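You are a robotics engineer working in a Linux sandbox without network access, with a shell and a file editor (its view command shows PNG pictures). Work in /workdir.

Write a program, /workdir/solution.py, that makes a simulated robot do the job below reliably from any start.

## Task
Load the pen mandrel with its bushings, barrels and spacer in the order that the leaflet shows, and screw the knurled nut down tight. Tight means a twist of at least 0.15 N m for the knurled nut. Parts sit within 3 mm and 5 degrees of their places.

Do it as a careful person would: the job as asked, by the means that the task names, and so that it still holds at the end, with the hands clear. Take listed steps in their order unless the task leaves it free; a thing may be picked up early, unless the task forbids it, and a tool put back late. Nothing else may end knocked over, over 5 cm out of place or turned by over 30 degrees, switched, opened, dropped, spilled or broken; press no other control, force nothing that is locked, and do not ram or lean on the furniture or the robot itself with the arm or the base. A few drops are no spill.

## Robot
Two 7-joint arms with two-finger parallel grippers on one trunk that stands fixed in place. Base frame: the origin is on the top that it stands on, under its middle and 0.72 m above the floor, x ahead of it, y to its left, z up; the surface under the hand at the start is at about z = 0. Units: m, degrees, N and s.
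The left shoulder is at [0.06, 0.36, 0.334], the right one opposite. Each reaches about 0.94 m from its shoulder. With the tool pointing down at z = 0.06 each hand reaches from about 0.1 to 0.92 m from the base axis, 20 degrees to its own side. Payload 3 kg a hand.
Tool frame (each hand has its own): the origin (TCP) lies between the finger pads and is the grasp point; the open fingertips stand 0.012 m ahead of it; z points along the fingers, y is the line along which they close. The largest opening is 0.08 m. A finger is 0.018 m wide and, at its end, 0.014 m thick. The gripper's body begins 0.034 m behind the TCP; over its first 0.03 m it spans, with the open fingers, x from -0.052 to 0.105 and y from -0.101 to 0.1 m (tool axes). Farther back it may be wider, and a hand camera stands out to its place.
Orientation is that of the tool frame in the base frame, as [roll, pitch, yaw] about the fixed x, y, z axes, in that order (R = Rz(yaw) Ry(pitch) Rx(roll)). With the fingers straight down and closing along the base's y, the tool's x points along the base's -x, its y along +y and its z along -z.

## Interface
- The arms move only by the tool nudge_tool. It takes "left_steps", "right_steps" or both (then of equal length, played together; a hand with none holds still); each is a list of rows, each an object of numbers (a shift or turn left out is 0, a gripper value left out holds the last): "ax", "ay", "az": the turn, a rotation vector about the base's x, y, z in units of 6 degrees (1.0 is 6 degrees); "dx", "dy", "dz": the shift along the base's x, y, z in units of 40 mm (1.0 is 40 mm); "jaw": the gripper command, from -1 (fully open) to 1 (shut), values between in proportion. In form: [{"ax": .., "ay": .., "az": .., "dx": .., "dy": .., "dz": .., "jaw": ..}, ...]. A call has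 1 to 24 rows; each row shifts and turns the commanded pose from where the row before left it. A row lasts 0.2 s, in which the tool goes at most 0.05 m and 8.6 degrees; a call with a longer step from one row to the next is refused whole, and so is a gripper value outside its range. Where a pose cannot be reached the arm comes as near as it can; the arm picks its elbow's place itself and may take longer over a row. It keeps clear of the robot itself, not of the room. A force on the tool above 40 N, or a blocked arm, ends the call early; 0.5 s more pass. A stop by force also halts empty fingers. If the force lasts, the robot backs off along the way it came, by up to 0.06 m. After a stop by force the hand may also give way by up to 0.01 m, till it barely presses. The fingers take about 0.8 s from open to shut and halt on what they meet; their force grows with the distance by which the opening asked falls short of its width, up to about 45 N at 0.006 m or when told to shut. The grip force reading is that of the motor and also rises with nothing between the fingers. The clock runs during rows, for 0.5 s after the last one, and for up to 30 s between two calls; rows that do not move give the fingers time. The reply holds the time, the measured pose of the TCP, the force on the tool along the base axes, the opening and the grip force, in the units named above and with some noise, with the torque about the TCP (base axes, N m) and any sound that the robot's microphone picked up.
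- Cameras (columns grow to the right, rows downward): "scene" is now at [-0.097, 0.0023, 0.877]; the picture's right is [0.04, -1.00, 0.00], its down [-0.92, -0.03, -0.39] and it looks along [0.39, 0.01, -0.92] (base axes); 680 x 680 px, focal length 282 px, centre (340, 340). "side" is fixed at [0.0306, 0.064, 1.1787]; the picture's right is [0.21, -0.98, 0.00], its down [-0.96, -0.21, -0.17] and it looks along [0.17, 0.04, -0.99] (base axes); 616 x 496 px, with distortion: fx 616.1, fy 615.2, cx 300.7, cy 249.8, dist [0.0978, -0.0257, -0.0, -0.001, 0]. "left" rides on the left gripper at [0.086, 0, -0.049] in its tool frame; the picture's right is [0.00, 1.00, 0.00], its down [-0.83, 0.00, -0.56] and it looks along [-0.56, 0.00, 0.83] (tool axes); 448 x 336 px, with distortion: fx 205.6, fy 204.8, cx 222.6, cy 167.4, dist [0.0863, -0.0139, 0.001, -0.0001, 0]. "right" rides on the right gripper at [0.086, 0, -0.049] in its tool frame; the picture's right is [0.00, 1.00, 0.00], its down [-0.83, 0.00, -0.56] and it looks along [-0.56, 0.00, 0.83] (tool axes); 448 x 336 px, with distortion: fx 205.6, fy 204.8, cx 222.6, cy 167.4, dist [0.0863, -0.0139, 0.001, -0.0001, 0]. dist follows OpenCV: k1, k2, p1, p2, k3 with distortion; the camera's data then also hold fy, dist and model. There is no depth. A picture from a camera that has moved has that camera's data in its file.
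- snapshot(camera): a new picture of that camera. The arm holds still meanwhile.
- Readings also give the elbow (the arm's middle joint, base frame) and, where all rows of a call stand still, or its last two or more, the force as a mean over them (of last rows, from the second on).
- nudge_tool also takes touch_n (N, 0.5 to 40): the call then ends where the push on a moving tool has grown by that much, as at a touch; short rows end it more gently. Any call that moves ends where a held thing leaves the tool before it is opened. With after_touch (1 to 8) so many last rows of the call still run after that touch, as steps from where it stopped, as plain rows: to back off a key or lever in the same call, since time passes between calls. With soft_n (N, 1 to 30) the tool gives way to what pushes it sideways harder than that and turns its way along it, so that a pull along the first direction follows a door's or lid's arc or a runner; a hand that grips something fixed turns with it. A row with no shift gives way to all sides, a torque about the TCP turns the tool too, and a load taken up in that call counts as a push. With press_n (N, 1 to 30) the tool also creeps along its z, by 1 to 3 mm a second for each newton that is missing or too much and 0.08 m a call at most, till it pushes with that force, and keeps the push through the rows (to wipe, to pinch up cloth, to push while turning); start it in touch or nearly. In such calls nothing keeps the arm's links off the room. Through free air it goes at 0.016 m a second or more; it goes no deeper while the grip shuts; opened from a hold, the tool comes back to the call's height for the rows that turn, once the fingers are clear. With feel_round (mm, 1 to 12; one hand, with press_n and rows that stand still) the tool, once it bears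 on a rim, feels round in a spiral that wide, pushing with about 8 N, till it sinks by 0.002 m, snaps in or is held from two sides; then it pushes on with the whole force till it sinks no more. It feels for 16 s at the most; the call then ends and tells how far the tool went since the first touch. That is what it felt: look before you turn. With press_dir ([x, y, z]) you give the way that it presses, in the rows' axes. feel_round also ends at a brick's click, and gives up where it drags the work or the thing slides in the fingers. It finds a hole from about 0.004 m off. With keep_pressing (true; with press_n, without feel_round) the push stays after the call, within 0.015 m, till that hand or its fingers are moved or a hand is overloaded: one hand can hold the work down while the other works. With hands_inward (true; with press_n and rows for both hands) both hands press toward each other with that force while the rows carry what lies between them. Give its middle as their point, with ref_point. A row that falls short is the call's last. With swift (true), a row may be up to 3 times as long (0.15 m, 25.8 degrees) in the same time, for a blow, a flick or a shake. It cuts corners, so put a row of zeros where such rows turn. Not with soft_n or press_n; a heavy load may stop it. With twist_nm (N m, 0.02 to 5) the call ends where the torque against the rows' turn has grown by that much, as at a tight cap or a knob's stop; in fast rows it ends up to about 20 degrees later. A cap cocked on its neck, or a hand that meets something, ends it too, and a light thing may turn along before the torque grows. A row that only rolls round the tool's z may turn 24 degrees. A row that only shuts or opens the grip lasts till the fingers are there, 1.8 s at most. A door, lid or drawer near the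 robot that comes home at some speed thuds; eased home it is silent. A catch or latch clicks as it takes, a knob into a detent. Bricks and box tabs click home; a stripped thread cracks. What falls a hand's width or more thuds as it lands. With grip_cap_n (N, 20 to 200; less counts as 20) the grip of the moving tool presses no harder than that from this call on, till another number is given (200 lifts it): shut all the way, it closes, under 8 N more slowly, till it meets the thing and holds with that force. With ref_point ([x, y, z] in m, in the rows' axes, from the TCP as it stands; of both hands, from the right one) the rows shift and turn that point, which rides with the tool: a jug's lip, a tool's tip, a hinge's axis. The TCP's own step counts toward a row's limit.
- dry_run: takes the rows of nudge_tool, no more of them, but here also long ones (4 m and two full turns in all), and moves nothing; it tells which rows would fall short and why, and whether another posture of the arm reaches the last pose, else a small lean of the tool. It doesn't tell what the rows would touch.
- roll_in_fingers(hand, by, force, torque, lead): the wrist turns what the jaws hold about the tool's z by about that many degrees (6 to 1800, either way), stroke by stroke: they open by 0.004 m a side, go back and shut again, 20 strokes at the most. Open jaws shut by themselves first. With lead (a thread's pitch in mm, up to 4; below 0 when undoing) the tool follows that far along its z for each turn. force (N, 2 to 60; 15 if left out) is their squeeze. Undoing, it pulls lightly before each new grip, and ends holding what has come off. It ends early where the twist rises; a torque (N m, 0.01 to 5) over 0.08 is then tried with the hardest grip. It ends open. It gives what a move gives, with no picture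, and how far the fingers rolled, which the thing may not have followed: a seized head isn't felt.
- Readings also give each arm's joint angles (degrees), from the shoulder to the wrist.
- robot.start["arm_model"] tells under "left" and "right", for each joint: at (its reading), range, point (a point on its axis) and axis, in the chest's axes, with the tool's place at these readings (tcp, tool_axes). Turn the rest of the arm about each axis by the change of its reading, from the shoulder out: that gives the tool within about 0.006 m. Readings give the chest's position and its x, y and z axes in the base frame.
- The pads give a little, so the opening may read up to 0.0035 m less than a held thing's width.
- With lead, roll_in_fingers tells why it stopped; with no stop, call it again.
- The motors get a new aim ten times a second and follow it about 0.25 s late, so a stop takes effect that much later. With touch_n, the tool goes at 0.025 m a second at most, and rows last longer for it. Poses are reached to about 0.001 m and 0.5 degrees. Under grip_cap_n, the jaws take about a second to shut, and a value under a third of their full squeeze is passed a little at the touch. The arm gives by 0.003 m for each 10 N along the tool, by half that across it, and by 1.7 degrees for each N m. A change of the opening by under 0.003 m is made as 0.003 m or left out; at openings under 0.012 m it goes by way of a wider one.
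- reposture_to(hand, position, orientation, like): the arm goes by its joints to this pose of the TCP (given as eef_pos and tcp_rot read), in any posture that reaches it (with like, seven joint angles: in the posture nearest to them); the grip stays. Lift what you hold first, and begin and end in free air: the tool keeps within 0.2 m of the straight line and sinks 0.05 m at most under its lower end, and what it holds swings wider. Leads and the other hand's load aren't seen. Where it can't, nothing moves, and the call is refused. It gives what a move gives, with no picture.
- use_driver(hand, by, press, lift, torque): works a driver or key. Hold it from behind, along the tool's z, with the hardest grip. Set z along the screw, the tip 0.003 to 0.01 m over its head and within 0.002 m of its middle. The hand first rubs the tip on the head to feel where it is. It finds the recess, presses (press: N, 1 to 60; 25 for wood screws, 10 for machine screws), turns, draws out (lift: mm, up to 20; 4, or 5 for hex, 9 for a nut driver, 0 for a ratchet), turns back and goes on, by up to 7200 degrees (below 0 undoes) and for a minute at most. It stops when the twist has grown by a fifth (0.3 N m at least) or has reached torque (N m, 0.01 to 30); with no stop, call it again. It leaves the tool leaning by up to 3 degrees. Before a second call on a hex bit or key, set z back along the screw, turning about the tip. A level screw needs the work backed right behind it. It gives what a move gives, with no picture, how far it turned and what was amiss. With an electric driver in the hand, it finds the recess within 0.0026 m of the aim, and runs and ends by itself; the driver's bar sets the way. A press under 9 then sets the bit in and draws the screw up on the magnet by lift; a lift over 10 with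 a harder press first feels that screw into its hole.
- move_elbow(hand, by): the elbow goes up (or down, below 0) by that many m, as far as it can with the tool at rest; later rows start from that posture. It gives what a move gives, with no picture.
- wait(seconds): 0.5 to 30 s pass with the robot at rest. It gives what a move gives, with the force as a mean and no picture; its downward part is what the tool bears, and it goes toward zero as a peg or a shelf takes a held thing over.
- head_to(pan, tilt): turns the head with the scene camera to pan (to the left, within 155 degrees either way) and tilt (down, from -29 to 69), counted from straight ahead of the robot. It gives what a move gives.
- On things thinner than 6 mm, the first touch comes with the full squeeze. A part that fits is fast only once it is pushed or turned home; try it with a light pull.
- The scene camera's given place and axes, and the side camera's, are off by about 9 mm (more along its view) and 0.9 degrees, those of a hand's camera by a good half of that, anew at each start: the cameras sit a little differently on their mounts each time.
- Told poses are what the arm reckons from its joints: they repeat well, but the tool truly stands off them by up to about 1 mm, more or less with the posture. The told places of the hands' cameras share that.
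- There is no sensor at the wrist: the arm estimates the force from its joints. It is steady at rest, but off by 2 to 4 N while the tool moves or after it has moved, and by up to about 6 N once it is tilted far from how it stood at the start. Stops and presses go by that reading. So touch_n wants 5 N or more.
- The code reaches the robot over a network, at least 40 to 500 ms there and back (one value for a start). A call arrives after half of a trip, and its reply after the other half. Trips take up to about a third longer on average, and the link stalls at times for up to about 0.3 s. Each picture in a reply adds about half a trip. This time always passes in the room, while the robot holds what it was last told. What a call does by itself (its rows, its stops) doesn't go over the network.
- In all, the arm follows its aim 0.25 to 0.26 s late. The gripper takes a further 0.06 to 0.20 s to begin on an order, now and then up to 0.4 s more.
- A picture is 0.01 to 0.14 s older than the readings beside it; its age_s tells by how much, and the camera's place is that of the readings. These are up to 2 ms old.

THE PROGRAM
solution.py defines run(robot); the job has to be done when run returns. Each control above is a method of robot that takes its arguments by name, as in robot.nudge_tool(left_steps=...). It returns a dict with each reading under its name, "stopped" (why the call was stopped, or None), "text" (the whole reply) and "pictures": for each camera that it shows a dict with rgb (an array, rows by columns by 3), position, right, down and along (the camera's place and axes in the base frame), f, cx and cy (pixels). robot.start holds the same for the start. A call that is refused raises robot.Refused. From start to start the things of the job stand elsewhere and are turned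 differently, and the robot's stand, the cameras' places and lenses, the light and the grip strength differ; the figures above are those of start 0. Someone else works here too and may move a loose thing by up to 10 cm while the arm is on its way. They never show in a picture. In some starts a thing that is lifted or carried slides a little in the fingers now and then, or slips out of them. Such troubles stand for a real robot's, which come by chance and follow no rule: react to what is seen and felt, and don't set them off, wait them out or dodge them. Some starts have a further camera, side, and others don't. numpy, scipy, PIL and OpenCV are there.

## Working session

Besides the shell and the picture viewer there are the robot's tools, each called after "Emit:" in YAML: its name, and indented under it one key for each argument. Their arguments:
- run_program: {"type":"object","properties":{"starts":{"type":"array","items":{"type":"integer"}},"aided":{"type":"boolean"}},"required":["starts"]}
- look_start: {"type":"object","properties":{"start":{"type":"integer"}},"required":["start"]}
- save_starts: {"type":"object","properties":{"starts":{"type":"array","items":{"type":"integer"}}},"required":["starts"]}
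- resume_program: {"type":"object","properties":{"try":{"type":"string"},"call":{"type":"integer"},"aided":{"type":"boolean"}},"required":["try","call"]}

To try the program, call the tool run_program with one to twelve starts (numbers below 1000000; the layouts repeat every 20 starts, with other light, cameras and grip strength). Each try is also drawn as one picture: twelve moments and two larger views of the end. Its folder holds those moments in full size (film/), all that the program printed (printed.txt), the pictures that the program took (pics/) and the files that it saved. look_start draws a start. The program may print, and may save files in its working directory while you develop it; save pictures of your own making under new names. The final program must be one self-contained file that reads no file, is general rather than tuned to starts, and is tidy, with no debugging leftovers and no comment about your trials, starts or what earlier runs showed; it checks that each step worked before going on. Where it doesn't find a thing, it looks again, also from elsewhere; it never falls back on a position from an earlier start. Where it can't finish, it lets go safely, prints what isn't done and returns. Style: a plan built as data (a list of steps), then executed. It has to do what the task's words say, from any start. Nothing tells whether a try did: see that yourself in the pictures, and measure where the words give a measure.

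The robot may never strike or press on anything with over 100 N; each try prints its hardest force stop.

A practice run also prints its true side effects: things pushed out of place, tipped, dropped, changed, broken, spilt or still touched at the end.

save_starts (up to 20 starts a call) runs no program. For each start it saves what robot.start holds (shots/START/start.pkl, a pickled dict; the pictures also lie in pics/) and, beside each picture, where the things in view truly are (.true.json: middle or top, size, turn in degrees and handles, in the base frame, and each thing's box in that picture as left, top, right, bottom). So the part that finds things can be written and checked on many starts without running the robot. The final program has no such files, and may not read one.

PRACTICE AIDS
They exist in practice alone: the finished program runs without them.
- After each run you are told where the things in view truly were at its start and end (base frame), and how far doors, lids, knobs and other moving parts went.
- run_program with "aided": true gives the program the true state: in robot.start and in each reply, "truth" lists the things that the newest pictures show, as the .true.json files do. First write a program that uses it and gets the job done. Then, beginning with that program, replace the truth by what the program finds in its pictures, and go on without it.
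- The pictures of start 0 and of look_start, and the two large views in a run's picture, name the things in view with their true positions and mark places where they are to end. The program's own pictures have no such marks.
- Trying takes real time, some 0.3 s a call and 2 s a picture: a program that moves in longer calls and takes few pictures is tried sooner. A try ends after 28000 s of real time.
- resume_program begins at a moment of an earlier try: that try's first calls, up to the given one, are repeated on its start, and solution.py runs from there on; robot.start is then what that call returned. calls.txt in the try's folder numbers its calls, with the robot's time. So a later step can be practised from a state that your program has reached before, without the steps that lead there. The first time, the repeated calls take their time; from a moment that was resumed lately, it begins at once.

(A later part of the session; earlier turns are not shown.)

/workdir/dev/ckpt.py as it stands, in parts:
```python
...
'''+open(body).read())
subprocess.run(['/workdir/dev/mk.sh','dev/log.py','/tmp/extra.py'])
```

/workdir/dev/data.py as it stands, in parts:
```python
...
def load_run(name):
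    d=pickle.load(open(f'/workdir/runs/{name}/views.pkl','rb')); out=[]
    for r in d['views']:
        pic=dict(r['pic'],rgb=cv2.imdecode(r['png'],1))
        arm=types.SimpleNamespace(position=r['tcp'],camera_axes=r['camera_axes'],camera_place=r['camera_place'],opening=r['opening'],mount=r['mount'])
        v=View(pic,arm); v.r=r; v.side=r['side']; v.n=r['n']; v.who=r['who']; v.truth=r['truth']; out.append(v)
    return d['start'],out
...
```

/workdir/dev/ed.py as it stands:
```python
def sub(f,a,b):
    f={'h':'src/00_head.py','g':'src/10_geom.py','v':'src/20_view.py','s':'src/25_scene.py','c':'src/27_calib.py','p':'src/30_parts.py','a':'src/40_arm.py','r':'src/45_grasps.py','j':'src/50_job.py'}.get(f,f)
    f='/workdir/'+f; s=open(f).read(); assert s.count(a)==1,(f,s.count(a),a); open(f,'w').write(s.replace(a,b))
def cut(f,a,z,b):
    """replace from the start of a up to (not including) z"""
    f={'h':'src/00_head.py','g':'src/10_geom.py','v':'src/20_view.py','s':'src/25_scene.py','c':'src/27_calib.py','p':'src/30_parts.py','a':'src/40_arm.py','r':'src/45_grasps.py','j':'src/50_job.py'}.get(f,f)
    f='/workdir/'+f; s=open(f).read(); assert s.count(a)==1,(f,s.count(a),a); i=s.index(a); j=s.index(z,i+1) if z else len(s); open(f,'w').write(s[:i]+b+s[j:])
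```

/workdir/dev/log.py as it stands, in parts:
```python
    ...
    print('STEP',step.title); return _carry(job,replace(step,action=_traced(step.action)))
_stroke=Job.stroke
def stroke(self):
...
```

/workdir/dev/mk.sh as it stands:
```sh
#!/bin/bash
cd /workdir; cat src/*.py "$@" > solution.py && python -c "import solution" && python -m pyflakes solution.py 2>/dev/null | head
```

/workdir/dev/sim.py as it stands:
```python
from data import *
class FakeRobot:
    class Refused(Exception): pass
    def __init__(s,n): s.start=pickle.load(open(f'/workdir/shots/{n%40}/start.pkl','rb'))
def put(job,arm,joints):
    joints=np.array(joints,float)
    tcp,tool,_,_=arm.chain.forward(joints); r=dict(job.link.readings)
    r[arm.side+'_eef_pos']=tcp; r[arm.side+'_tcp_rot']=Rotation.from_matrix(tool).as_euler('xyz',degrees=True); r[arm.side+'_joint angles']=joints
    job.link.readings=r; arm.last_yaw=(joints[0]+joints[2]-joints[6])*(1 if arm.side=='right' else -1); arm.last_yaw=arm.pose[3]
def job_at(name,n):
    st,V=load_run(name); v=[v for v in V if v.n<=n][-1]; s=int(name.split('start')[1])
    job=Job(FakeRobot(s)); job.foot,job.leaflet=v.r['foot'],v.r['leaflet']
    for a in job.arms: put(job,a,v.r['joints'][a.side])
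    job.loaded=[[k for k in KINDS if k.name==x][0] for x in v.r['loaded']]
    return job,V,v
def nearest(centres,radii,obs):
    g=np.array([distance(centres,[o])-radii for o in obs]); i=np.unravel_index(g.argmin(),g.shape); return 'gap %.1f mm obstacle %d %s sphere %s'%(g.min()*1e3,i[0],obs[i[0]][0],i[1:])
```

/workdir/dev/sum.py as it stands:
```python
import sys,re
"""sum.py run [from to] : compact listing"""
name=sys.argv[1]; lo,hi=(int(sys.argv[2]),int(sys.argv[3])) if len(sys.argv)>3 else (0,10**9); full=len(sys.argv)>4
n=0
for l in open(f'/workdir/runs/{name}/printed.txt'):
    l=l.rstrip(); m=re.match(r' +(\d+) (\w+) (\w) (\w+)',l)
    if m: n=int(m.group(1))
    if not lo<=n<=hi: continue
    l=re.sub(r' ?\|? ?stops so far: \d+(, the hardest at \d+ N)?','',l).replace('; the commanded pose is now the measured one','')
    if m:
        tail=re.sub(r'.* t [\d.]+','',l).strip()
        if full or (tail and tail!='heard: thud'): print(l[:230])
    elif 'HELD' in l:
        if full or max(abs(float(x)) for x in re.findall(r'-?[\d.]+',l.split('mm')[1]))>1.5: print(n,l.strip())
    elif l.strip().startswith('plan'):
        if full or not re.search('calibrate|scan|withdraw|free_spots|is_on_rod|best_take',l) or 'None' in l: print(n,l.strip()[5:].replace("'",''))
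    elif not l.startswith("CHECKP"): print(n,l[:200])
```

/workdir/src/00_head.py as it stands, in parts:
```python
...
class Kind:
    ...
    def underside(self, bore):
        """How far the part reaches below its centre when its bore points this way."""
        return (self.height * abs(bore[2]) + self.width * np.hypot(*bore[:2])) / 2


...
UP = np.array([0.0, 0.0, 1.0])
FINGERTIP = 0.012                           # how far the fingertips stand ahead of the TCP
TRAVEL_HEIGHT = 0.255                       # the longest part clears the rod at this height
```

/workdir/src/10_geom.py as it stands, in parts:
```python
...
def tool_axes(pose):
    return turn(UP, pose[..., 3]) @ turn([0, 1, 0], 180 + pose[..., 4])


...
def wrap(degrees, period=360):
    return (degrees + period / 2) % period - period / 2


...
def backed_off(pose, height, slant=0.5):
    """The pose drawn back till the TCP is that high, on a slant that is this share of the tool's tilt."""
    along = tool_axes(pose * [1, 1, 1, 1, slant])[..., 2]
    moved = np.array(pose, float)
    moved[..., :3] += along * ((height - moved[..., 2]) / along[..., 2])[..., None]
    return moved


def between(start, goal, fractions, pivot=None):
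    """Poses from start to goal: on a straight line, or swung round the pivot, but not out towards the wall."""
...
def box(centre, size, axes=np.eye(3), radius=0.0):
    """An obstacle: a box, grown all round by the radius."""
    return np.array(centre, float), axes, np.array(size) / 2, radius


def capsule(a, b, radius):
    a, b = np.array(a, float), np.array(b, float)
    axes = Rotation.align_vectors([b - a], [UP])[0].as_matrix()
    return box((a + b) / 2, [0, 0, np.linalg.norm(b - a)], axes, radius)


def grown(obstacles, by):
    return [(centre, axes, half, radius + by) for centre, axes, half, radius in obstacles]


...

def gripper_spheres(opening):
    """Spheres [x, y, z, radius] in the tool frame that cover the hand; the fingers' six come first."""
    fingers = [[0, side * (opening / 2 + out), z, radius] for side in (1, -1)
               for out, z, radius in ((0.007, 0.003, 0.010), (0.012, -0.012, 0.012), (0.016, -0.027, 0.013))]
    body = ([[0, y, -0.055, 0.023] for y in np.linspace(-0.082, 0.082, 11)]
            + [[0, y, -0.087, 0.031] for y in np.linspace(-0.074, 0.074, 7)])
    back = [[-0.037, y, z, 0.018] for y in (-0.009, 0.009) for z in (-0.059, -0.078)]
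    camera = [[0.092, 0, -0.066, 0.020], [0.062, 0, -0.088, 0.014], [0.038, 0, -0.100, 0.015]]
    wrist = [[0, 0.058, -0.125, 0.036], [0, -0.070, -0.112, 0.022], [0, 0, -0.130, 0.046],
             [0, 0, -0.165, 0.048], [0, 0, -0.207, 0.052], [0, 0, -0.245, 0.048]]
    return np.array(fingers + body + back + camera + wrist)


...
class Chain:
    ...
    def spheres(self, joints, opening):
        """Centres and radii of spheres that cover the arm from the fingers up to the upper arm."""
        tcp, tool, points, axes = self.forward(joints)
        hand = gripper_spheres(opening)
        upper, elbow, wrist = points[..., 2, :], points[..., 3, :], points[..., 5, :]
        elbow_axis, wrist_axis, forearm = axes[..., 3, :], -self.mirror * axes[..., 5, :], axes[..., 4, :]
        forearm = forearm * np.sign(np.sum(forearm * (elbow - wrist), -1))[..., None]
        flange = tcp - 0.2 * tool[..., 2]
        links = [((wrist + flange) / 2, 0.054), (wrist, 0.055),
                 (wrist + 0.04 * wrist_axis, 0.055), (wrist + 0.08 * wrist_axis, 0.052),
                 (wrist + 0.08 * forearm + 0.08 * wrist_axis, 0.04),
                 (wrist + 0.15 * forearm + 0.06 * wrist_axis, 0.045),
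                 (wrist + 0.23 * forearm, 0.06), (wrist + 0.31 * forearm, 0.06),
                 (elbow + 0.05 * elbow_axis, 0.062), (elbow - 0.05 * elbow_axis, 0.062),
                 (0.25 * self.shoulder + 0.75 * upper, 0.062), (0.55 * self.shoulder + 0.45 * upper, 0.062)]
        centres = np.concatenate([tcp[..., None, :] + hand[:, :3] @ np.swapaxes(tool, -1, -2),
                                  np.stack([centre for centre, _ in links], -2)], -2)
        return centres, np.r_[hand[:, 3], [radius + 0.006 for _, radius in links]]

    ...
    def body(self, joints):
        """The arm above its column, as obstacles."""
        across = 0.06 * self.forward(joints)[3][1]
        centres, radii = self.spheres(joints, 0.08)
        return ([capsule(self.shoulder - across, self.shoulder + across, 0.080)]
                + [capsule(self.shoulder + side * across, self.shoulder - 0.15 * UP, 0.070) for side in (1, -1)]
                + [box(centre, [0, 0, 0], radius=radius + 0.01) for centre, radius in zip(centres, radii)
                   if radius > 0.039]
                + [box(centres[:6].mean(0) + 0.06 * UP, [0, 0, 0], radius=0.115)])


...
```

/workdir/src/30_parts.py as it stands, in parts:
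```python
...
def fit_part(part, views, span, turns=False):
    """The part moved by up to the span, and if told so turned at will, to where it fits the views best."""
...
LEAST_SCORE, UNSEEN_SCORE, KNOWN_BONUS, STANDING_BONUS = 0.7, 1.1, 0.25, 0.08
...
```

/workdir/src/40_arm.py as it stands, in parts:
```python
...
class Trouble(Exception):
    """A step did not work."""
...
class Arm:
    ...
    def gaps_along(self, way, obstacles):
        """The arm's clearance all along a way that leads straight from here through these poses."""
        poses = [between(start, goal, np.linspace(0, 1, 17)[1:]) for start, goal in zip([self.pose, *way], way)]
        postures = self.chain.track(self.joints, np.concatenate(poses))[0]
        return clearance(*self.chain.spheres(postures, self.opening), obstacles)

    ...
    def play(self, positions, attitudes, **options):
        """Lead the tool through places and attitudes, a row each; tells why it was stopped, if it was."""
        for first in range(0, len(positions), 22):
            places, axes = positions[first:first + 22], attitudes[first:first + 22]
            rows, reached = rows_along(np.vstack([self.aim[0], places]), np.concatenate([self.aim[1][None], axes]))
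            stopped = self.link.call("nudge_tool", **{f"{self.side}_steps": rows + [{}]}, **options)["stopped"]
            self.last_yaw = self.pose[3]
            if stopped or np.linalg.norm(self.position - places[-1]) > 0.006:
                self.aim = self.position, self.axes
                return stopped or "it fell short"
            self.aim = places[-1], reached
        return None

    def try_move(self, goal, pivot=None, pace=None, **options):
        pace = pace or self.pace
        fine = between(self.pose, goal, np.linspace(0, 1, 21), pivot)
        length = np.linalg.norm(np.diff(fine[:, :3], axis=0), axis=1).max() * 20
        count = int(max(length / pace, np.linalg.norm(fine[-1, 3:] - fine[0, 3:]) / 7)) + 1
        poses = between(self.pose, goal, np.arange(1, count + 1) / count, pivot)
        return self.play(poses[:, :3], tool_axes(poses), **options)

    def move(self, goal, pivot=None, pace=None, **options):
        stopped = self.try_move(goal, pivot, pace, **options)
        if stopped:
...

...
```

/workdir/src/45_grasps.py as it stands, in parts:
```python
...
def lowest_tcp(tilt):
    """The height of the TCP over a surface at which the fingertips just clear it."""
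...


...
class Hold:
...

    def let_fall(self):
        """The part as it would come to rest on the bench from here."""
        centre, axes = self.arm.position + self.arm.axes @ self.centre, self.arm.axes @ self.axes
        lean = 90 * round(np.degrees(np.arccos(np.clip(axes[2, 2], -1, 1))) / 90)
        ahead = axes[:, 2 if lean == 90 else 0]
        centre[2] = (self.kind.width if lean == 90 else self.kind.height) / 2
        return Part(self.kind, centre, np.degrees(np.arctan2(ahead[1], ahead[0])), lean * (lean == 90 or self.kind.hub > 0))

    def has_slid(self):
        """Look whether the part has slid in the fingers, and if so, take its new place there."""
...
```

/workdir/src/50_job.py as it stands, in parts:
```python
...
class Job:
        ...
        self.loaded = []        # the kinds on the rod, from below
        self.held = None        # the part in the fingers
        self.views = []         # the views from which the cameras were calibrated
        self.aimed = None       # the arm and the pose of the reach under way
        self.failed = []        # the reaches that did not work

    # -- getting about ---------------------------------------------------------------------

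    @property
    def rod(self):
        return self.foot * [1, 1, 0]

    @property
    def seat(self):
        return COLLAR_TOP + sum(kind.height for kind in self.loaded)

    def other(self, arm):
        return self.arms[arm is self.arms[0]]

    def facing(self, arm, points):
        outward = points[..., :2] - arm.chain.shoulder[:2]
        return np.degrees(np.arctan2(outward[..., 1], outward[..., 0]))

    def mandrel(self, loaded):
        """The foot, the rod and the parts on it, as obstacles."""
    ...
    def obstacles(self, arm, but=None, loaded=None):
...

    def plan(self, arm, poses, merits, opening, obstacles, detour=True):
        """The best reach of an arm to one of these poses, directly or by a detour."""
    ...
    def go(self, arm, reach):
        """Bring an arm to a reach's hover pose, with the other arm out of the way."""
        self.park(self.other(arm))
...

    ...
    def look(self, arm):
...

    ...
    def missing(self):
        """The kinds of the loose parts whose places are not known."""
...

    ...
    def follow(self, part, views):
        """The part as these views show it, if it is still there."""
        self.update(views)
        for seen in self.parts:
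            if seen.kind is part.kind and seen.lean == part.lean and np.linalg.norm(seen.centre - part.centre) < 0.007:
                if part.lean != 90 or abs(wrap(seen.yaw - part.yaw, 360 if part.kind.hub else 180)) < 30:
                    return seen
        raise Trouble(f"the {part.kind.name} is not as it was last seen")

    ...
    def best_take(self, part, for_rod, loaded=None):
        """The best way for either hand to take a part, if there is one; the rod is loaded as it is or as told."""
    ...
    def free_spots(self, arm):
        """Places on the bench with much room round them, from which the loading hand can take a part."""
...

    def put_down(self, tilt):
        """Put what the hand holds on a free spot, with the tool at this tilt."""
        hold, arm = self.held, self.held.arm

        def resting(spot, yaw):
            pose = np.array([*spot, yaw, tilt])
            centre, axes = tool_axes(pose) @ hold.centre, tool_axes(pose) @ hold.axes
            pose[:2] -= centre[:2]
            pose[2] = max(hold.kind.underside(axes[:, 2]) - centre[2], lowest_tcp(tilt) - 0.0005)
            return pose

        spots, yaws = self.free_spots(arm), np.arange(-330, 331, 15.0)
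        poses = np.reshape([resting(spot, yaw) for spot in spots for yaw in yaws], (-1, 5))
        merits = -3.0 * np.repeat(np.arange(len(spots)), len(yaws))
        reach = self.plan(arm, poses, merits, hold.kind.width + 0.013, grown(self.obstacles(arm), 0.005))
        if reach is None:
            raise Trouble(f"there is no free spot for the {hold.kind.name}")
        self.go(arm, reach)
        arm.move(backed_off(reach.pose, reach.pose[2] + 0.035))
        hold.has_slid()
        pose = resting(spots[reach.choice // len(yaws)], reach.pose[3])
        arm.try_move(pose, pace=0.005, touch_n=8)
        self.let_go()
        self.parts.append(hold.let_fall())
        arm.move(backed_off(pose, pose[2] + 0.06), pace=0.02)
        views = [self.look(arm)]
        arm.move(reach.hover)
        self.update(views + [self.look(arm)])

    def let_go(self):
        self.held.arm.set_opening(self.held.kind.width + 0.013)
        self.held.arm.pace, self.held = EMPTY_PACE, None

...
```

View /workdir/dev/m0.png

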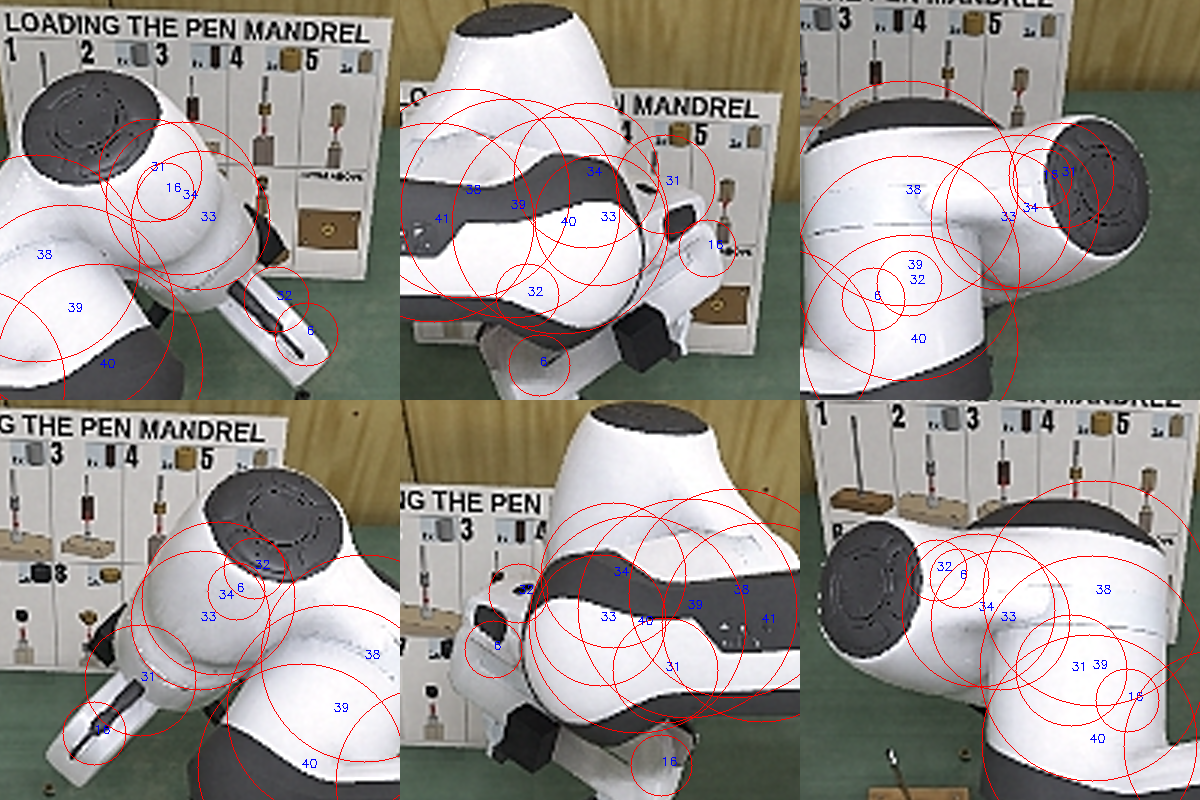

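```bash
cd /workdir && python dev/sum.py 031_start3 249 272 f | cut -c1-200 | grep -v "free_spots" | sed 's/ Tz [-0-9.]*//'; cd dev; python - <<'E'
from sim import *
st,V=load_run('031_start3')
for v in V:
    if 250<v.n<270: print(v.n,[(t['centre'],t['tilt']) for t in v.r['truth'] if 'steel' in t['name'] and t['centre'][2]<.03])
E
for s in 0 4 23; do python sum.py 031_start$s | grep -v "plan\|best_take\|reach_for\|STEP\|outline" | cut -c1-170; done
```

```text
  249 nudg l is_on_rod [170.4, 74.9, 254.3] [-180.0, 0.0, 111.2] F [-1.3, 1.4, -0.9] w 0.08 t 457.7
249 STEP load the steel bushing
249 left best_take 792 ([0.223, 0.163, 0.016, -50.0, 20.0], gap 39 merit -3) 1.5s
  250 nudg l go [250.7, 131.4, 254.6] [-180.0, -20.3, 130.1] F [-1.3, -0.9, 1.4] w 0.08 t 460.7
  251 nudg l pick [250.6, 131.3, 254.5] [-180.0, -20.3, 130.1] F [-1.3, -1.0, 1.4] w 0.0248 t 462.2
  253 nudg l pick [232.8, 152.0, 105.9] [179.9, -20.0, 130.1] F [-1.8, -1.1, 1.3] w 0.0248 t 464.3
  255 nudg l pick [226.8, 159.5, 51.1] [179.9, -20.0, 130.1] F [-0.4, 1.5, -0.4] w 0.0248 t 466.4
  257 nudg l pick touch_n=12 [222.4, 164.0, 15.9] [179.9, -20.0, 130.1] F [-1.4, 0.7, 1.8] w 0.0248 t 469.5
  258 nudg l pick [222.3, 164.0, 15.9] [179.9, -20.0, 130.1] F [-1.2, 0.4, 1.7] w 0.0 t 470.8
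  259 nudg l pick [222.3, 164.0, 15.9] [179.9, -20.0, 130.1] F [-1.3, 0.6, 1.7] w 0.025 t 472.2
259 Could not load the steel bushing: what the fingers shut on is not the steel bushing.
  260 wait r recover [380.0, -499.9, 379.7] [-180.0, -0.1, 155.9] F [-0.7, -0.1, 0.9] w 0.08 t 474.8
  261 nudg l rise [249.1, 131.8, 255.3] [179.9, -20.0, 130.1] F [-0.8, -0.6, 0.5] w 0.025 t 477.1
261 left best_take 792 ([0.316, 0.148, 0.015, -40.0, 10.0], gap 40 merit -1) 1.1s
  263 nudg l go [332.1, 135.3, 254.5] [179.9, -10.1, 139.8] F [-2.6, -0.3, 0.6] w 0.025 t 480.1
  264 nudg l pick [331.9, 135.2, 254.6] [179.9, -10.1, 139.8] F [-2.3, -0.5, 0.4] w 0.025 t 480.9
  266 nudg l pick [321.3, 142.9, 104.5] [179.9, -10.2, 139.8] F [-0.3, 0.6, 0.4] w 0.025 t 483.1
  268 nudg l pick [318.1, 145.4, 49.8] [179.9, -10.1, 139.8] F [-1.3, -0.4, 1.5] w 0.025 t 484.9
  270 nudg l pick touch_n=12 [316.2, 147.4, 14.8] [179.9, -10.1, 139.8] F [-1.6, -0.3, 1.2] w 0.025 t 487.9
  271 nudg l pick [316.2, 147.4, 14.8] [179.9, -10.1, 140.3] F [-2.0, -0.6, 0.3] w 0.0123 t 488.9
  272 nudg l pick [331.7, 134.2, 255.1] [179.9, -10.1, 140.3] F [0.3, -0.5, 0.4] w 0.0123 t 492.0
272 HELD [0.332, 0.134, 0.247] -77.0 0 off model mm [-0.7  0.   0.2]
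272 Could not load the steel bushing: the steel bushing has moved in the fingers.
252 [([0.223, 0.164, 0.007], 0)]
254 [([0.223, 0.164, 0.007], 0)]
256 [([0.294, 0.152, 0.007], 0)]
262 [([0.316, 0.148, 0.007], 0)]
265 [([0.316, 0.148, 0.007], 0)]
267 [([0.316, 0.148, 0.007], 0)]
269 [([0.316, 0.148, 0.007], 0)]
  134 nudg r pick [329.1, 324.1, 226.4] [-179.9, 10.1, -50.2] F [1.6, 0.8, -0.2] Tz -0.12 w 0.0 t 242.6 heard: thud | stopped in row 10 (right hand): the held thing left 
134 Could not load the brass bushing: the right hand did not get where it was sent: stopped in row 10 (right hand): the held thing left the tool.
  151 nudg r go [303.9, 242.1, 255.2] [179.9, 10.2, -64.8] F [1.7, 2.1, -0.3] Tz 0.03 w 0.0 t 267.8 heard: thud | stopped in row 5 (right hand): the held thing left the t
151 Could not load the brass bushing: the right hand did not get where it was sent: stopped in row 5 (right hand): the held thing left the tool.
  212 nudg r pick [142.9, 236.7, 114.9] [179.8, 29.8, -55.8] F [2.1, -0.7, 0.6] Tz 0.05 w 0.0 t 379.0 stopped in row 4 (right hand): the held thing left the tool
212 Could not load the short maple barrel: the right hand did not get where it was sent: stopped in row 4 (right hand): the held thing left the tool.
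229 Could not load the short maple barrel: what the fingers shut on is not the short maple barrel.
242 left put_down 180 ([0.372, -0.001, 0.033, -120.0, -40.0], gap 4 merit -28) 0.7s
  249 nudg l put_down touch_n=8 [372.4, -1.3, 32.6] [179.9, 40.2, 60.2] F [-1.4, 3.2, -0.2] Tz 0.04 w 0.021 t 452.1 stopped in row 9 (left hand): the force on the tool ch
298 HELD [0.251, 0.15, 0.246] 144.0 0 off model mm [0.4 0.2 2.5]
302 HELD [0.25, 0.15, 0.188] 144.0 0 off model mm [0.5 0.2 1.7]
302 Could not load the steel bushing: the steel bushing has moved in the fingers.
305 right put_down 180 ([0.369, -0.005, 0.016, 45.0, 0.1], gap 41 merit -0) 0.6s
  348 nudg r load touch_n=12 [250.2, 150.5, 167.6] [-179.8, 0.0, -105.1] F [-1.3, 0.4, 1.8] Tz 0.17 w 0.0116 t 611.0 stopped in row 8 (right hand): the force on the tool 
  393 nudg r go [208.2, 34.1, 254.8] [179.9, -0.1, -88.4] F [1.7, 1.0, -0.3] Tz -0.08 w 0.0 t 677.8 heard: thud | stopped in row 8 (right hand): the held thing left the t
393 Could not start the nut on the thread: the right hand did not get where it was sent: stopped in row 8 (right hand): the held thing left the tool.
  424 nudg r start_nut touch_n=8 [250.2, 151.0, 199.7] [179.9, 0.1, 58.0] F [0.9, 0.8, 1.2] Tz 0.05 w 0.0226 t 727.2 stopped in row 5 (right hand): the force on the tool 
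432    twists [0.01 0.05 0.16 0.12 0.04 0.03 0.09] 44.7 [ 63.2   9.9   6.5 127.3  -1.5  42.9  77.4]
449    twists [0.   0.07 0.03 0.05 0.12 0.06 0.02] 45.1 [ 80.4  10.5 -10.8 127.4   2.9  42.5  75. ]
460    twists [ 0.01  0.07 -0.06  0.05  0.02  0.05 -0.04] 45.2 [ 79.5  10.5  -9.9 127.5   3.1  42.3  77.4]
471    twists [-0.02  0.05  0.01 -0.02  0.11  0.11 -0.04] 45.4 [ 78.1  10.4  -8.5 127.5   2.5  42.2  77.8]
482    twists [ 0.16  0.04 -0.01  0.06 -0.09 -0.03 -0.01] 44.7 [ 77.8  10.4  -8.3 127.5   2.4  42.2  77.5]
493    twists [ 0.09  0.02 -0.12  0.01  0.08  0.16  0.08] 44.7 [ 77.3  10.5  -7.7 127.3   2.   42.6  77.8]
504    twists [-0.14  0.02  0.01 -0.02  0.    0.01  0.12] 44.8 [ 73.2  10.3  -3.6 127.5   1.4  42.2  77.5]
515    twists [-0.11  0.06  0.03  0.    0.02  0.01  0.  ] 44.9 [ 70.9  10.4  -1.3 127.5   0.6  42.3  77.9]
526    twists [ 0.01 -0.11 -0.05  0.01 -0.01  0.12  0.05] 44.9 [ 72.5  10.2  -3.1 127.4   1.1  42.4  76.6]
537    twists [0.21 0.08 0.16 0.37 0.35 0.26 0.07] 44.9 [ 70.4  10.2  -0.9 127.5   0.3  42.2  77.5]
548    twists [0.24 0.17 0.13 0.1  0.27 0.24 0.23] 44.7 [ 69.   10.2   0.6 127.5  -0.3  42.1  77. ]
559    twists [0.29 0.23 0.21 0.09 0.2  0.38 0.29] 45.3 [ 67.   10.3   2.5 127.5  -0.4  42.2  76.4]
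560    nut height 0.1794
566 The mandrel is loaded and the nut is tight.
566 real s 938
566                                                                                                                                                                       
111 Could not load the long walnut barrel: the long walnut barrel has moved in the fingers.
113 right put_down 180 ([0.329, -0.091, 0.047, 45.0, 9.9], gap 49 merit -0) 0.6s
115 HELD [0.331, -0.09, 0.064] 135.0 1 off model mm [ 2.3 -0.7 -2.3]
  260 nudg r load touch_n=12 [200.5, 100.4, 181.4] [-179.9, 0.1, -105.1] F [-0.5, -2.3, 2.2] Tz 0.01 w 0.0159 t 465.3 stopped in row 5 (right hand): the force on the tool
  290 nudg r start_nut touch_n=8 [200.5, 100.6, 199.2] [-179.9, 0.0, 58.9] F [-1.0, -1.4, 1.1] Tz -0.08 w 0.023 t 514.7 stopped in row 7 (right hand): the force on the to
298    twists [ 0.01  0.08 -0.07  0.01  0.01  0.    0.01] 42.0 [ 61.7   0.5  11.4 140.    0.1  39.6  78.7]
316    twists [-0.09  0.03 -0.06 -0.06 -0.01  0.   -0.05] 42.4 [ 63.8   0.9   9.3 140.2   0.1  38.9  78.2]
327    twists [-0.14 -0.08 -0.01 -0.02 -0.04 -0.01 -0.04] 42.2 [ 55.4   1.1  17.7 140.2  -0.4  39.   78.2]
338    twists [-0.14 -0.02 -0.07 -0.09 -0.06  0.    0.05] 41.5 [ 49.5   1.   23.6 140.3  -0.3  38.8  77.5]
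349    twists [-0.11 -0.02  0.01 -0.05 -0.06 -0.09 -0.02] 42.2 [ 45.7   1.1  27.3 140.3  -0.4  38.7  77.7]
360    twists [-0.07 -0.08 -0.05  0.04 -0.09  0.01 -0.09] 42.4 [ 43.    1.1  30.1 140.2  -1.1  38.8  78.1]
371    twists [-0.13 -0.16 -0.11 -0.09 -0.16 -0.08  0.04] 42.5 [ 41.1   1.1  32.  140.3  -0.5  38.7  77. ]
382    twists [-0.13 -0.15 -0.05 -0.07  0.   -0.02 -0.04] 42.2 [ 39.8   1.1  33.3 140.2  -0.7  39.   77.7]
393    twists [-0.02 -0.13 -0.11 -0.09 -0.06  0.24  0.31] 42.4 [ 38.9   1.1  34.1 140.2  -1.   38.9  77.2]
404    twists [0.19 0.15 0.18 0.1  0.04 0.19 0.29] 42.1 [ 38.4   1.2  34.6 140.1  -1.   38.9  76.6]
405    nut height 0.17859999999999998
410 The mandrel is loaded and the nut is tight.
410 real s 694
410                                                                                                                                                                       
98 Could not load the long walnut barrel: the left hand's way is not free.
122 Could not load the long walnut barrel: the long walnut barrel has moved in the fingers.
125 left put_down 180 ([0.35, -0.1, 0.047, -120.0, -30.0], gap 38 merit -1) 0.5s
230 Could not load the steel bushing: the steel bushing has moved in the fingers.
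232 left put_down 180 ([0.349, -0.099, 0.019, -60.0, 19.8], gap 40 merit -0) 0.7s
234 HELD [0.352, -0.103, 0.044] -84.0 0 off model mm [ 2.5  0.5 -1. ]
  261 nudg l load touch_n=12 [200.2, -0.3, 167.7] [-179.9, -0.2, 104.9] F [-1.1, -0.1, 2.3] Tz 0.09 w 0.0119 t 456.6 stopped in row 7 (left hand): the force on the tool c
304 left put_down 180 ([0.35, -0.1, 0.015, -60.0, 15.0], gap 39 merit -0) 0.6s
  333 nudg l start_nut touch_n=8 [199.4, -0.3, 199.0] [180.0, -0.2, -171.3] F [-0.2, -0.1, 1.1] Tz 0.08 w 0.0228 t 579.0 stopped in row 7 (left hand): the force on the to
341    twists [-0.01  0.16  0.11  0.07 -0.02  0.19  0.12] 33.8 [  84.7  -15.1  -17.   157.    -7.3   37.7 -162.1]
358    twists [ 0.14  0.06  0.    0.07  0.09  0.   -0.03] 34.2 [  74.4  -13.9   -6.1  157.1   -2.5   36.9 -155.7]
369    twists [ 0.08  0.15  0.    0.06  0.01  0.07 -0.04] 34.0 [  73.8  -14.    -5.3  157.3   -2.2   36.7 -167.3]
380    twists [0.02 0.08 0.   0.02 0.11 0.13 0.14] 33.8 [  73.8  -14.    -5.4  157.3   -2.3   36.7 -167.4]
391    twists [ 0.1   0.04  0.07 -0.02  0.11  0.14 -0.01] 34.0 [  73.   -14.    -4.5  157.4   -1.8   36.5 -167.4]
402    twists [0.13 0.   0.16 0.07 0.04 0.14 0.01] 33.8 [  71.5  -13.9   -2.9  157.3   -1.4   36.7 -167.5]
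413    twists [ 0.08  0.02  0.11  0.02  0.03 -0.02  0.04] 34.0 [  74.4  -14.    -6.   157.2   -2.3   36.9 -166.7]
424    twists [ 0.05  0.12  0.1  -0.07  0.03  0.04  0.12] 34.2 [  72.3  -13.9   -3.7  157.2   -1.9   37.  -167.6]
435    twists [ 0.03  0.04 -0.07 -0.05 -0.03  0.22  0.16] 34.7 [  69.7  -14.    -1.1  157.4   -0.4   36.6 -168.3]
446    twists [0.05 0.05 0.37 0.25 0.03 0.23 0.17] 33.5 [  72.6  -14.1   -4.   157.2   -1.8   37.2 -166.4]
457    twists [0.24 0.08 0.2  0.16 0.1  0.25 0.29] 33.5 [  72.6  -14.1   -4.   157.2   -1.8   37.3 -166.9]
458    nut height 0.179
463 The mandrel is loaded and the nut is tight.
463 real s 802
463                                                                                                                                                                       
```

```bash
cd /workdir && python dev/sum.py 031_start0 212 252 f | cut -c1-160 | grep -v "free_spots" | sed 's/ F \[.*\] Tz [-0-9.]*//'; python dev/sum.py 031_start23 90 104 f | cut -c1-160 | grep -v "free_spots" | sed 's/ F \[.*\] Tz [-0-9.]*//'; cd dev; python - <<'E'
from sim import *
st,V=load_run('031_start0')
for v in V:
    if 212<v.n<242: print(v.n,[(t['centre'],t['yaw'],t['tilt']) for t in v.r['truth'] if 'maple b' in t['name']])
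job,V,v=job_at('031_start23',99); arm=job.arms[0]; print(v.n,arm.pose,arm.joints)
E
```

```text
  212 nudg r pick [142.9, 236.7, 114.9] [179.8, 29.8, -55.8] w 0.0 t 379.0 stopped in row 4 (right hand): the held thing left the too
212 Could not load the short maple barrel: the right hand did not get where it was sent: stopped in row 4 (right hand): the held thing left the tool.
  213 wait r recover [142.8, 236.9, 114.5] [179.8, 29.8, -55.7] w 0.0 t 381.6
  214 nudg r let_go [142.8, 236.9, 114.5] [179.8, 29.8, -55.7] w 0.034 t 382.9
  215 nudg r rise [164.0, 206.5, 254.9] [179.8, 29.8, -55.7] w 0.034 t 384.5
215 right best_take 231 None 0.0s
215 left best_take 231 None 0.0s
215 right best_take 7245 ([0.177, 0.278, 0.016, 8.032, 40.0], gap 5 merit -58) 2.0s
215 left best_take 7245 ([0.18, 0.281, 0.016, 16.032, 45.0], gap 13 merit -38) 2.0s
215 right withdraw 1 ([0.38, -0.5, 0.38, -24.0, 0.0], gap 69 merit -0) 0.1s
  217 nudg r withdraw [379.4, -390.2, 356.9] [179.7, 5.6, -176.6] w 0.034 t 394.4
  218 nudg r withdraw [379.7, -500.2, 380.4] [179.8, -0.2, 156.1] w 0.034 t 396.2
  219 repo r withdraw [379.8, -500.0, 380.3] [179.9, -0.2, 156.2] w 0.034 t 397.4
  220 nudg l go [274.9, 308.3, 254.6] [179.7, -45.2, -164.0] w 0.08 t 399.8
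  221 nudg l pick [275.0, 308.4, 254.6] [179.8, -45.2, -164.0] w 0.04 t 401.0
  223 nudg l pick [217.3, 290.2, 111.0] [179.9, -45.3, -165.9] w 0.04 t 403.5
  225 nudg l pick [194.7, 285.8, 56.0] [-179.9, -45.0, -164.2] w 0.04 t 405.8
  227 nudg l pick touch_n=12 [178.8, 280.7, 16.5] [-179.9, -45.0, -164.2] w 0.04 t 409.9
  228 nudg l pick [178.8, 280.7, 16.5] [-179.9, -45.0, -164.2] w 0.0 t 411.2
  229 nudg l pick [178.8, 280.7, 16.4] [-179.9, -45.0, -164.2] w 0.04 t 412.4
229 Could not load the short maple barrel: what the fingers shut on is not the short maple barrel.
  230 wait r recover [379.8, -500.0, 380.4] [179.8, -0.2, 156.2] w 0.034 t 415.0
  231 nudg l rise [273.1, 308.2, 254.9] [-179.9, -44.9, -164.2] w 0.04 t 417.3
231 right best_take 231 ([0.272, 0.283, 0.015, 216.0, -10.0], gap 12 merit -60) 0.8s
231 left best_take 231 ([0.272, 0.283, 0.016, 36.0, 40.0], gap 20 merit -24) 0.7s
  233 nudg l go [342.0, 334.6, 254.7] [179.9, -40.3, -143.9] w 0.04 t 421.0
  234 nudg l pick [341.8, 334.4, 254.8] [179.9, -40.3, -144.0] w 0.04 t 421.8
  236 nudg l pick [298.2, 302.4, 110.8] [179.9, -40.3, -144.0] w 0.04 t 424.2
  238 nudg l pick [282.2, 290.9, 55.7] [179.9, -40.3, -144.0] w 0.04 t 426.6
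  240 nudg l pick touch_n=12 [271.2, 283.1, 16.4] [-180.0, -40.3, -144.0] w 0.04 t 430.4
  241 nudg l pick [271.3, 283.1, 16.5] [179.9, -40.3, -144.0] w 0.0212 t 431.6
  242 nudg l pick [340.9, 333.9, 255.3] [179.9, -40.3, -144.0] w 0.021 t 434.8
242 left put_down 180 ([0.372, -0.001, 0.033, -120.0, -40.0], gap 4 merit -28) 0.7s
  243 nudg l go [410.9, 120.7, 255.3] [179.9, 27.5, 84.2] w 0.021 t 442.3
  244 nudg l go [412.2, 68.8, 254.5] [-179.8, 39.8, 60.3] w 0.021 t 443.9
  245 repo l go [412.4, 68.8, 255.5] [-179.8, 39.7, 60.4] w 0.021 t 445.2
  246 repo l go [412.5, 69.0, 255.4] [179.9, 40.2, 60.2] w 0.021 t 446.5
  247 nudg l put_down [378.1, 9.8, 67.7] [179.9, 40.2, 60.1] w 0.021 t 449.3
247 HELD [0.376, 0.007, 0.057] 60.0 9 off model mm [ 0.3 -0.5 -0.8]
  249 nudg l put_down touch_n=8 [372.4, -1.3, 32.6] [179.9, 40.2, 60.2] w 0.021 t 452.1 stopped in row 9 (left hand): the force on t
  250 nudg l let_go [372.6, -1.2, 32.5] [179.9, 40.2, 60.2] w 0.034 t 453.1
  251 nudg l put_down [383.2, 18.5, 90.5] [179.8, 40.1, 59.7] w 0.034 t 454.8
   90 nudg l is_on_rod [250.1, 62.3, 109.7] [-180.0, -0.1, 51.2] w 0.0799 t 166.1
90    outline 0.41
   92 nudg l is_on_rod [249.2, 62.0, 254.8] [179.9, 0.0, 51.2] w 0.0799 t 167.8
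92 STEP load the long walnut barrel
92 left best_take 429 ([0.119, -0.225, 0.045, -145.44, -30.0], gap 21 merit -8) 0.4s
   93 nudg l go [164.8, -193.0, 255.0] [-180.0, 29.9, 34.5] w 0.0799 t 171.0
   94 nudg l pick [164.9, -192.9, 254.9] [-180.0, 29.9, 34.5] w 0.0399 t 172.2
   96 nudg l pick [142.1, -211.4, 143.2] [179.8, 30.0, 29.7] w 0.0399 t 174.6
   98 nudg l pick [129.3, -218.1, 88.1] [180.0, 30.0, 31.4] w 0.0399 t 177.3
98 Could not load the long walnut barrel: the left hand's way is not free.
  100 wait r recover [380.0, -499.8, 379.7] [-179.9, 0.0, 156.2] w 0.0799 t 181.1
  101 nudg l rise [167.0, -194.7, 255.0] [180.0, 30.0, 31.4] w 0.0399 t 183.0
101 left best_take 429 ([0.119, -0.224, 0.045, -148.992, -30.0], gap 24 merit -21) 0.9s
101 right best_take 429 ([0.119, -0.224, 0.045, 31.008, 50.0], gap 23 merit -25) 0.7s
  103 nudg l go [167.0, -195.6, 254.6] [-179.9, 30.0, 30.9] w 0.0399 t 186.0
  104 repo l go [167.2, -195.5, 255.0] [180.0, 30.0, 30.9] w 0.0399 t 187.4
216 [([0.172, 0.274, 0.011], -48.0, 90)]
222 [([0.172, 0.274, 0.011], -48.0, 90)]
224 [([0.172, 0.274, 0.011], -48.0, 90)]
226 [([0.254, 0.277, 0.011], 146.0, 90)]
232 [([0.263, 0.277, 0.011], -70.0, 90)]
235 [([0.263, 0.277, 0.011], -70.0, 90)]
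237 [([0.263, 0.277, 0.011], -70.0, 90)]
239 [([0.263, 0.277, 0.011], -70.0, 90)]
99 [   0.129   -0.219    0.088 -148.72   -30.002] [  54.    29.9   26.4  123.9   40.3   24.7 -108.8]
```

```bash
cd /workdir/dev && cat > e5.py <<'E'
from ed import *
sub('g','''def gripper_spheres(opening):
    """Spheres [x, y, z, radius] in the tool frame that cover the hand; the fingers' six come first."""''','''def gripper_spheres(opening, mirror):
    """Spheres [x, y, z, radius] in the tool frame that cover a hand; the fingers' six come first."""''')
sub('g','''    wrist = [[0, 0.058, -0.125, 0.036], [0, -0.070, -0.112, 0.022], [0, 0, -0.130, 0.046],
             [0, 0, -0.165, 0.048], [0, 0, -0.207, 0.052], [0, 0, -0.245, 0.048]]''','''    wrist = [[0, -0.058 * mirror, -0.125, 0.036], [0, 0.070 * mirror, -0.112, 0.022], [0, 0, -0.130, 0.046],
             [0, 0, -0.165, 0.048], [0, 0, -0.207, 0.052], [0, 0, -0.250, 0.052]]''')
sub('g','''        hand = gripper_spheres(opening)
        upper''','''        hand = gripper_spheres(opening, self.mirror)
        upper''')
sub('g','''    hand = gripper_spheres(opening)
    way_down''','''    hand = gripper_spheres(opening, chain.mirror)
    way_down''')
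sub('g','''        """The arm above its column, as obstacles."""''','''        """The arm above its column as obstacles, with the berth that the robot gives its moving links."""''')
sub('g','''                + [box(centre, [0, 0, 0], radius=radius + 0.01) for centre, radius in zip(centres, radii)
                   if radius > 0.039]
                + [box(centres[:6].mean(0) + 0.06 * UP, [0, 0, 0], radius=0.115)])''','''                + [ball(centre, radius + 0.06) for centre, radius in zip(centres[:-1], radii) if radius > 0.039]
                + [ball(centres[-1], radii[-1] + 0.01), ball(centres[:6].mean(0) + 0.06 * UP, 0.16)])''')
sub('g','''def capsule(a, b, radius):''','''def ball(centre, radius):
    return box(centre, np.zeros(3), radius=radius)


def capsule(a, b, radius):''')
sub('a','''    @property
    def pose(self):
        x, y, z = self.axes.T
        yaw = self.last_yaw + wrap(np.degrees(np.arctan2(-y[0], y[1])) - self.last_yaw)
        return np.r_[self.position, yaw, np.degrees(np.arctan2(x[2], -z[2]))]
''','''    @property
    def pose(self):
        return self.as_pose(self.position, self.axes)

    def as_pose(self, position, axes):
        x, y, z = axes.T
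        yaw = self.last_yaw + wrap(np.degrees(np.arctan2(-y[0], y[1])) - self.last_yaw)
        return np.r_[position, yaw, np.degrees(np.arctan2(x[2], -z[2]))]
''')
sub('a','''            if stopped or np.linalg.norm(self.position - places[-1]) > 0.006:''','''            askew = np.degrees(Rotation.from_matrix(self.axes @ reached.T).magnitude())
            if stopped or np.linalg.norm(self.position - places[-1]) > 0.006 or askew > 3:''')
sub('a','''        pace = pace or self.pace
        fine = between(self.pose, goal,''','''        start, pace = self.as_pose(*self.aim), pace or self.pace
        fine = between(start, goal,''')
sub('a','poses = between(self.pose, goal, np.arange(1, count + 1) / count, pivot)','poses = between(start, goal, np.arange(1, count + 1) / count, pivot)')
sub('j','''        """The part as these views show it, if it is still there."""
        self.update(views)
''','''        """The part as these views show it, if the last of them shows that it is still there."""
        self.update(views if fit_part(part, views[-1:], 0.006).score > LEAST_SCORE else views[-1:])
''')
sub('r','''    def let_fall(self):
        """The part as it would come to rest on the bench from here."""
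        centre, axes = self.arm.position + self.arm.axes @ self.centre, self.arm.axes @ self.axes
''','''    def resting(self, spot, yaw, tilt):
        """The hand's pose at which the part touches the bench at this spot."""
        pose = np.array([*spot, yaw, tilt])
        centre, axes = tool_axes(pose) @ self.centre, tool_axes(pose) @ self.axes
        pose[:2] -= centre[:2]
        pose[2] = max(self.kind.underside(axes[:, 2]) - centre[2], lowest_tcp(tilt) - 0.0005)
        return pose

    def let_fall(self, pose):
        """The part as it would come to rest on the bench from this pose of the hand."""
        centre, axes = pose[:3] + tool_axes(pose) @ self.centre, tool_axes(pose) @ self.axes
''')
cut('j','''    def put_down(self, tilt):''','''    def let_go(self):''','''    def choose_spot(self, tilt):
        """A free spot for what the hand holds, and the reach to it; a part that will not stand upright
        there has to lie so that it is good to take again."""
        hold, arm = self.held, self.held.arm
        spots, yaws = self.free_spots(arm), np.arange(-330, 331, 15.0)
        poses = np.reshape([hold.resting(spot, yaw, tilt) for spot in spots for yaw in yaws], (-1, 5))
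        merits, choices = -3.0 * np.repeat(np.arange(len(spots)), len(yaws)), []
        for _ in range(5):
            reach = self.plan(arm, poses, merits, hold.kind.width + FINGER_ROOM, grown(self.obstacles(arm), 0.005))
            if reach is None:
                break
            part = hold.let_fall(reach.pose)
            again = self.best_take(part, False) if part.lean else None
            choices.append((reach.merit + (again.reach.merit if again else -100), spots[reach.choice // len(yaws)], reach))
            if not part.lean or (again and again.reach.merit > -27):
                break
            merits = merits - 30 * (np.abs(wrap(poses[:, 3] - reach.pose[3])) < 35)
        if not choices:
            raise Trouble(f"there is no free spot for the {hold.kind.name}")
        return max(choices, key=lambda choice: choice[0])[1:]

    def put_down(self, tilt):
        """Put what the hand holds on a free spot, with the tool at this tilt."""
        hold, arm = self.held, self.held.arm
        spot, reach = self.choose_spot(tilt)
        self.go(arm, reach)
        arm.move(backed_off(reach.pose, reach.pose[2] + 0.035))
        hold.has_slid()
        pose = hold.resting(spot, *reach.pose[3:])
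        arm.try_move(pose, pace=0.005, touch_n=8)
        self.let_go()
        self.parts.append(hold.let_fall(pose))
        arm.move(backed_off(pose, pose[2] + 0.06), pace=0.02)
        views = [self.look(arm)]
        arm.move(reach.hover)
        self.update(views + [self.look(arm)])

''')
s=open('../src/50_job.py').read().replace('width + 0.013','width + FINGER_ROOM'); open('../src/50_job.py','w').write(s)
sub('h','''TRAVEL_HEIGHT = 0.255 ''','''FINGER_ROOM = 0.013                         # how much wider than a part the fingers open
TRAVEL_HEIGHT = 0.255 ''')
sub('dev/log.py','''_stroke=Job.stroke''','''_update=Job.update
def update(self,views):
    _update(self,views); t=getattr(views[-1],'truth',None) if views else None; bad=[]
    for p in self.parts:
        c=[np.linalg.norm(np.array(x['centre'])-p.centre) for x in t or [] if p.kind.name in x['name']]
        if not c or min(c)>.003 or p.lean: bad.append('%s %s lean %d s %.2f%s'%(p.kind.name.split()[-2:][0],(p.centre*1e3).round().astype(int).tolist(),p.lean,p.score,' OFF %.0f'%(min(c)*1e3) if c and min(c)>.003 else '' if c else ' ?'))
    bad=[b for b in bad if not b.endswith('?') or 'lean 0' not in b]
    if bad or self.missing(): print('      PARTS',bad,'missing',[k.name for k in self.missing()])
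Job.update=update
_cw=Job.check_way
def check_way(self,arm,way,obs):
    g=arm.gaps_along(way,obs)
    if g.min()<0: print('   WAY',np.array(way),(g*1e3).round(),[(p.kind.name,p.centre) for p in self.parts])
    return _cw(self,arm,way,obs)
Job.check_way=check_way
_stroke=Job.stroke''')
sub('dev/sum.py','''    elif l.strip().startswith('plan'):''','''    elif 'PARTS' in l:
        if full or 'OFF' in l: print(n,l.strip()[:200])
    elif 'twists' in l and not full: pass
    elif l.strip().startswith('plan'):''')
sub('dev/sum.py',"'calibrate|scan|withdraw|free_spots|is_on_rod|best_take'","'calibrate|scan|withdraw|free_spots|is_on_rod|best_take|reach_for'")
E
python e5.py && cd .. && dev/mk.sh dev/log.py && cat dev/t11.py
```

```text
from sim import *
import json
"""planner-only walk through a layout"""
def setup(s):
    job=Job(FakeRobot(s)); T=json.load(open(f'shots/{s}/pics/000_scene.true.json'))['things']
    job.foot=np.array({4:[.2,.1,0],5:[.2,.1,0],1:[.2,0,0],3:[.2,0,0],14:[.2,0,0],15:[.2,-.05,0]}.get(s%20,[.25,.15,0]))
    allT=[t for k in (s%20,s%20+20) for f in glob.glob(f'shots/{k}/pics/*.true.json') for t in json.load(open(f))['things']]
    L=[x for x in allT if 'leaflet' in x['name']]; L=L[0] if L else dict(centre=[.594,.052,0] if s==0 else [.56,.15,0],yaw=-93)
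    job.leaflet=np.r_[(np.array(L['centre'])-heading(L['yaw']+90)*.0945)[:2],L['yaw']+90]
    P=[]
    for p in true_parts(allT):
        if not any(np.linalg.norm(p.centre-q.centre)<.01 for q in P): P.append(p)
    job.parts=P
    job.loader=min(job.arms,key=lambda arm: abs(np.linalg.norm((job.rod-arm.chain.shoulder)[:2])-0.48))
    for a in job.arms: put(job,a,a.parked)
    return job
if __name__=='__main__':
  def short(k): return k.name.split()[-2 if k.square else 0][:5]
  def txt(t): return '%s%s%d/t%d/g%d'%('' if t.for_rod else '*',t.arm.side[0],t.reach.merit,t.reach.pose[4],t.reach.clearance*1e3) if t else 'NONE'
  for s in map(int,sys.argv[1:]):
    job=setup(s); out=[]; t0=time.time(); state={}
    def pick(t): job.parts.remove(t.part); state['t']=t; out.append(short(t.part.kind)+':'+txt(t))
    def put_down(tilt):
        t=state['t']; sp=job.free_spots(t.arm); out.append('->%s(%d)'%(sp[0][:2].round(2),len(sp))); job.parts.append(Part(t.part.kind,sp[0]+t.part.kind.height/2*UP,20))
    job.pick,job.put_down,job.go_to_rod,job.seek=pick,put_down,lambda tilt:True,lambda f:None
    job.make_room(); out.append('|')
    for k in ORDER:
        try: job.fetch(k)
        except Trouble as e: out.append('!!!'+str(e)); job.parts=[p for p in job.parts if p.kind is not k]
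        job.loaded.append(k)
    print(s,job.loader.side,' '.join(out),'%ds'%(time.time()-t0),flush=True)
```

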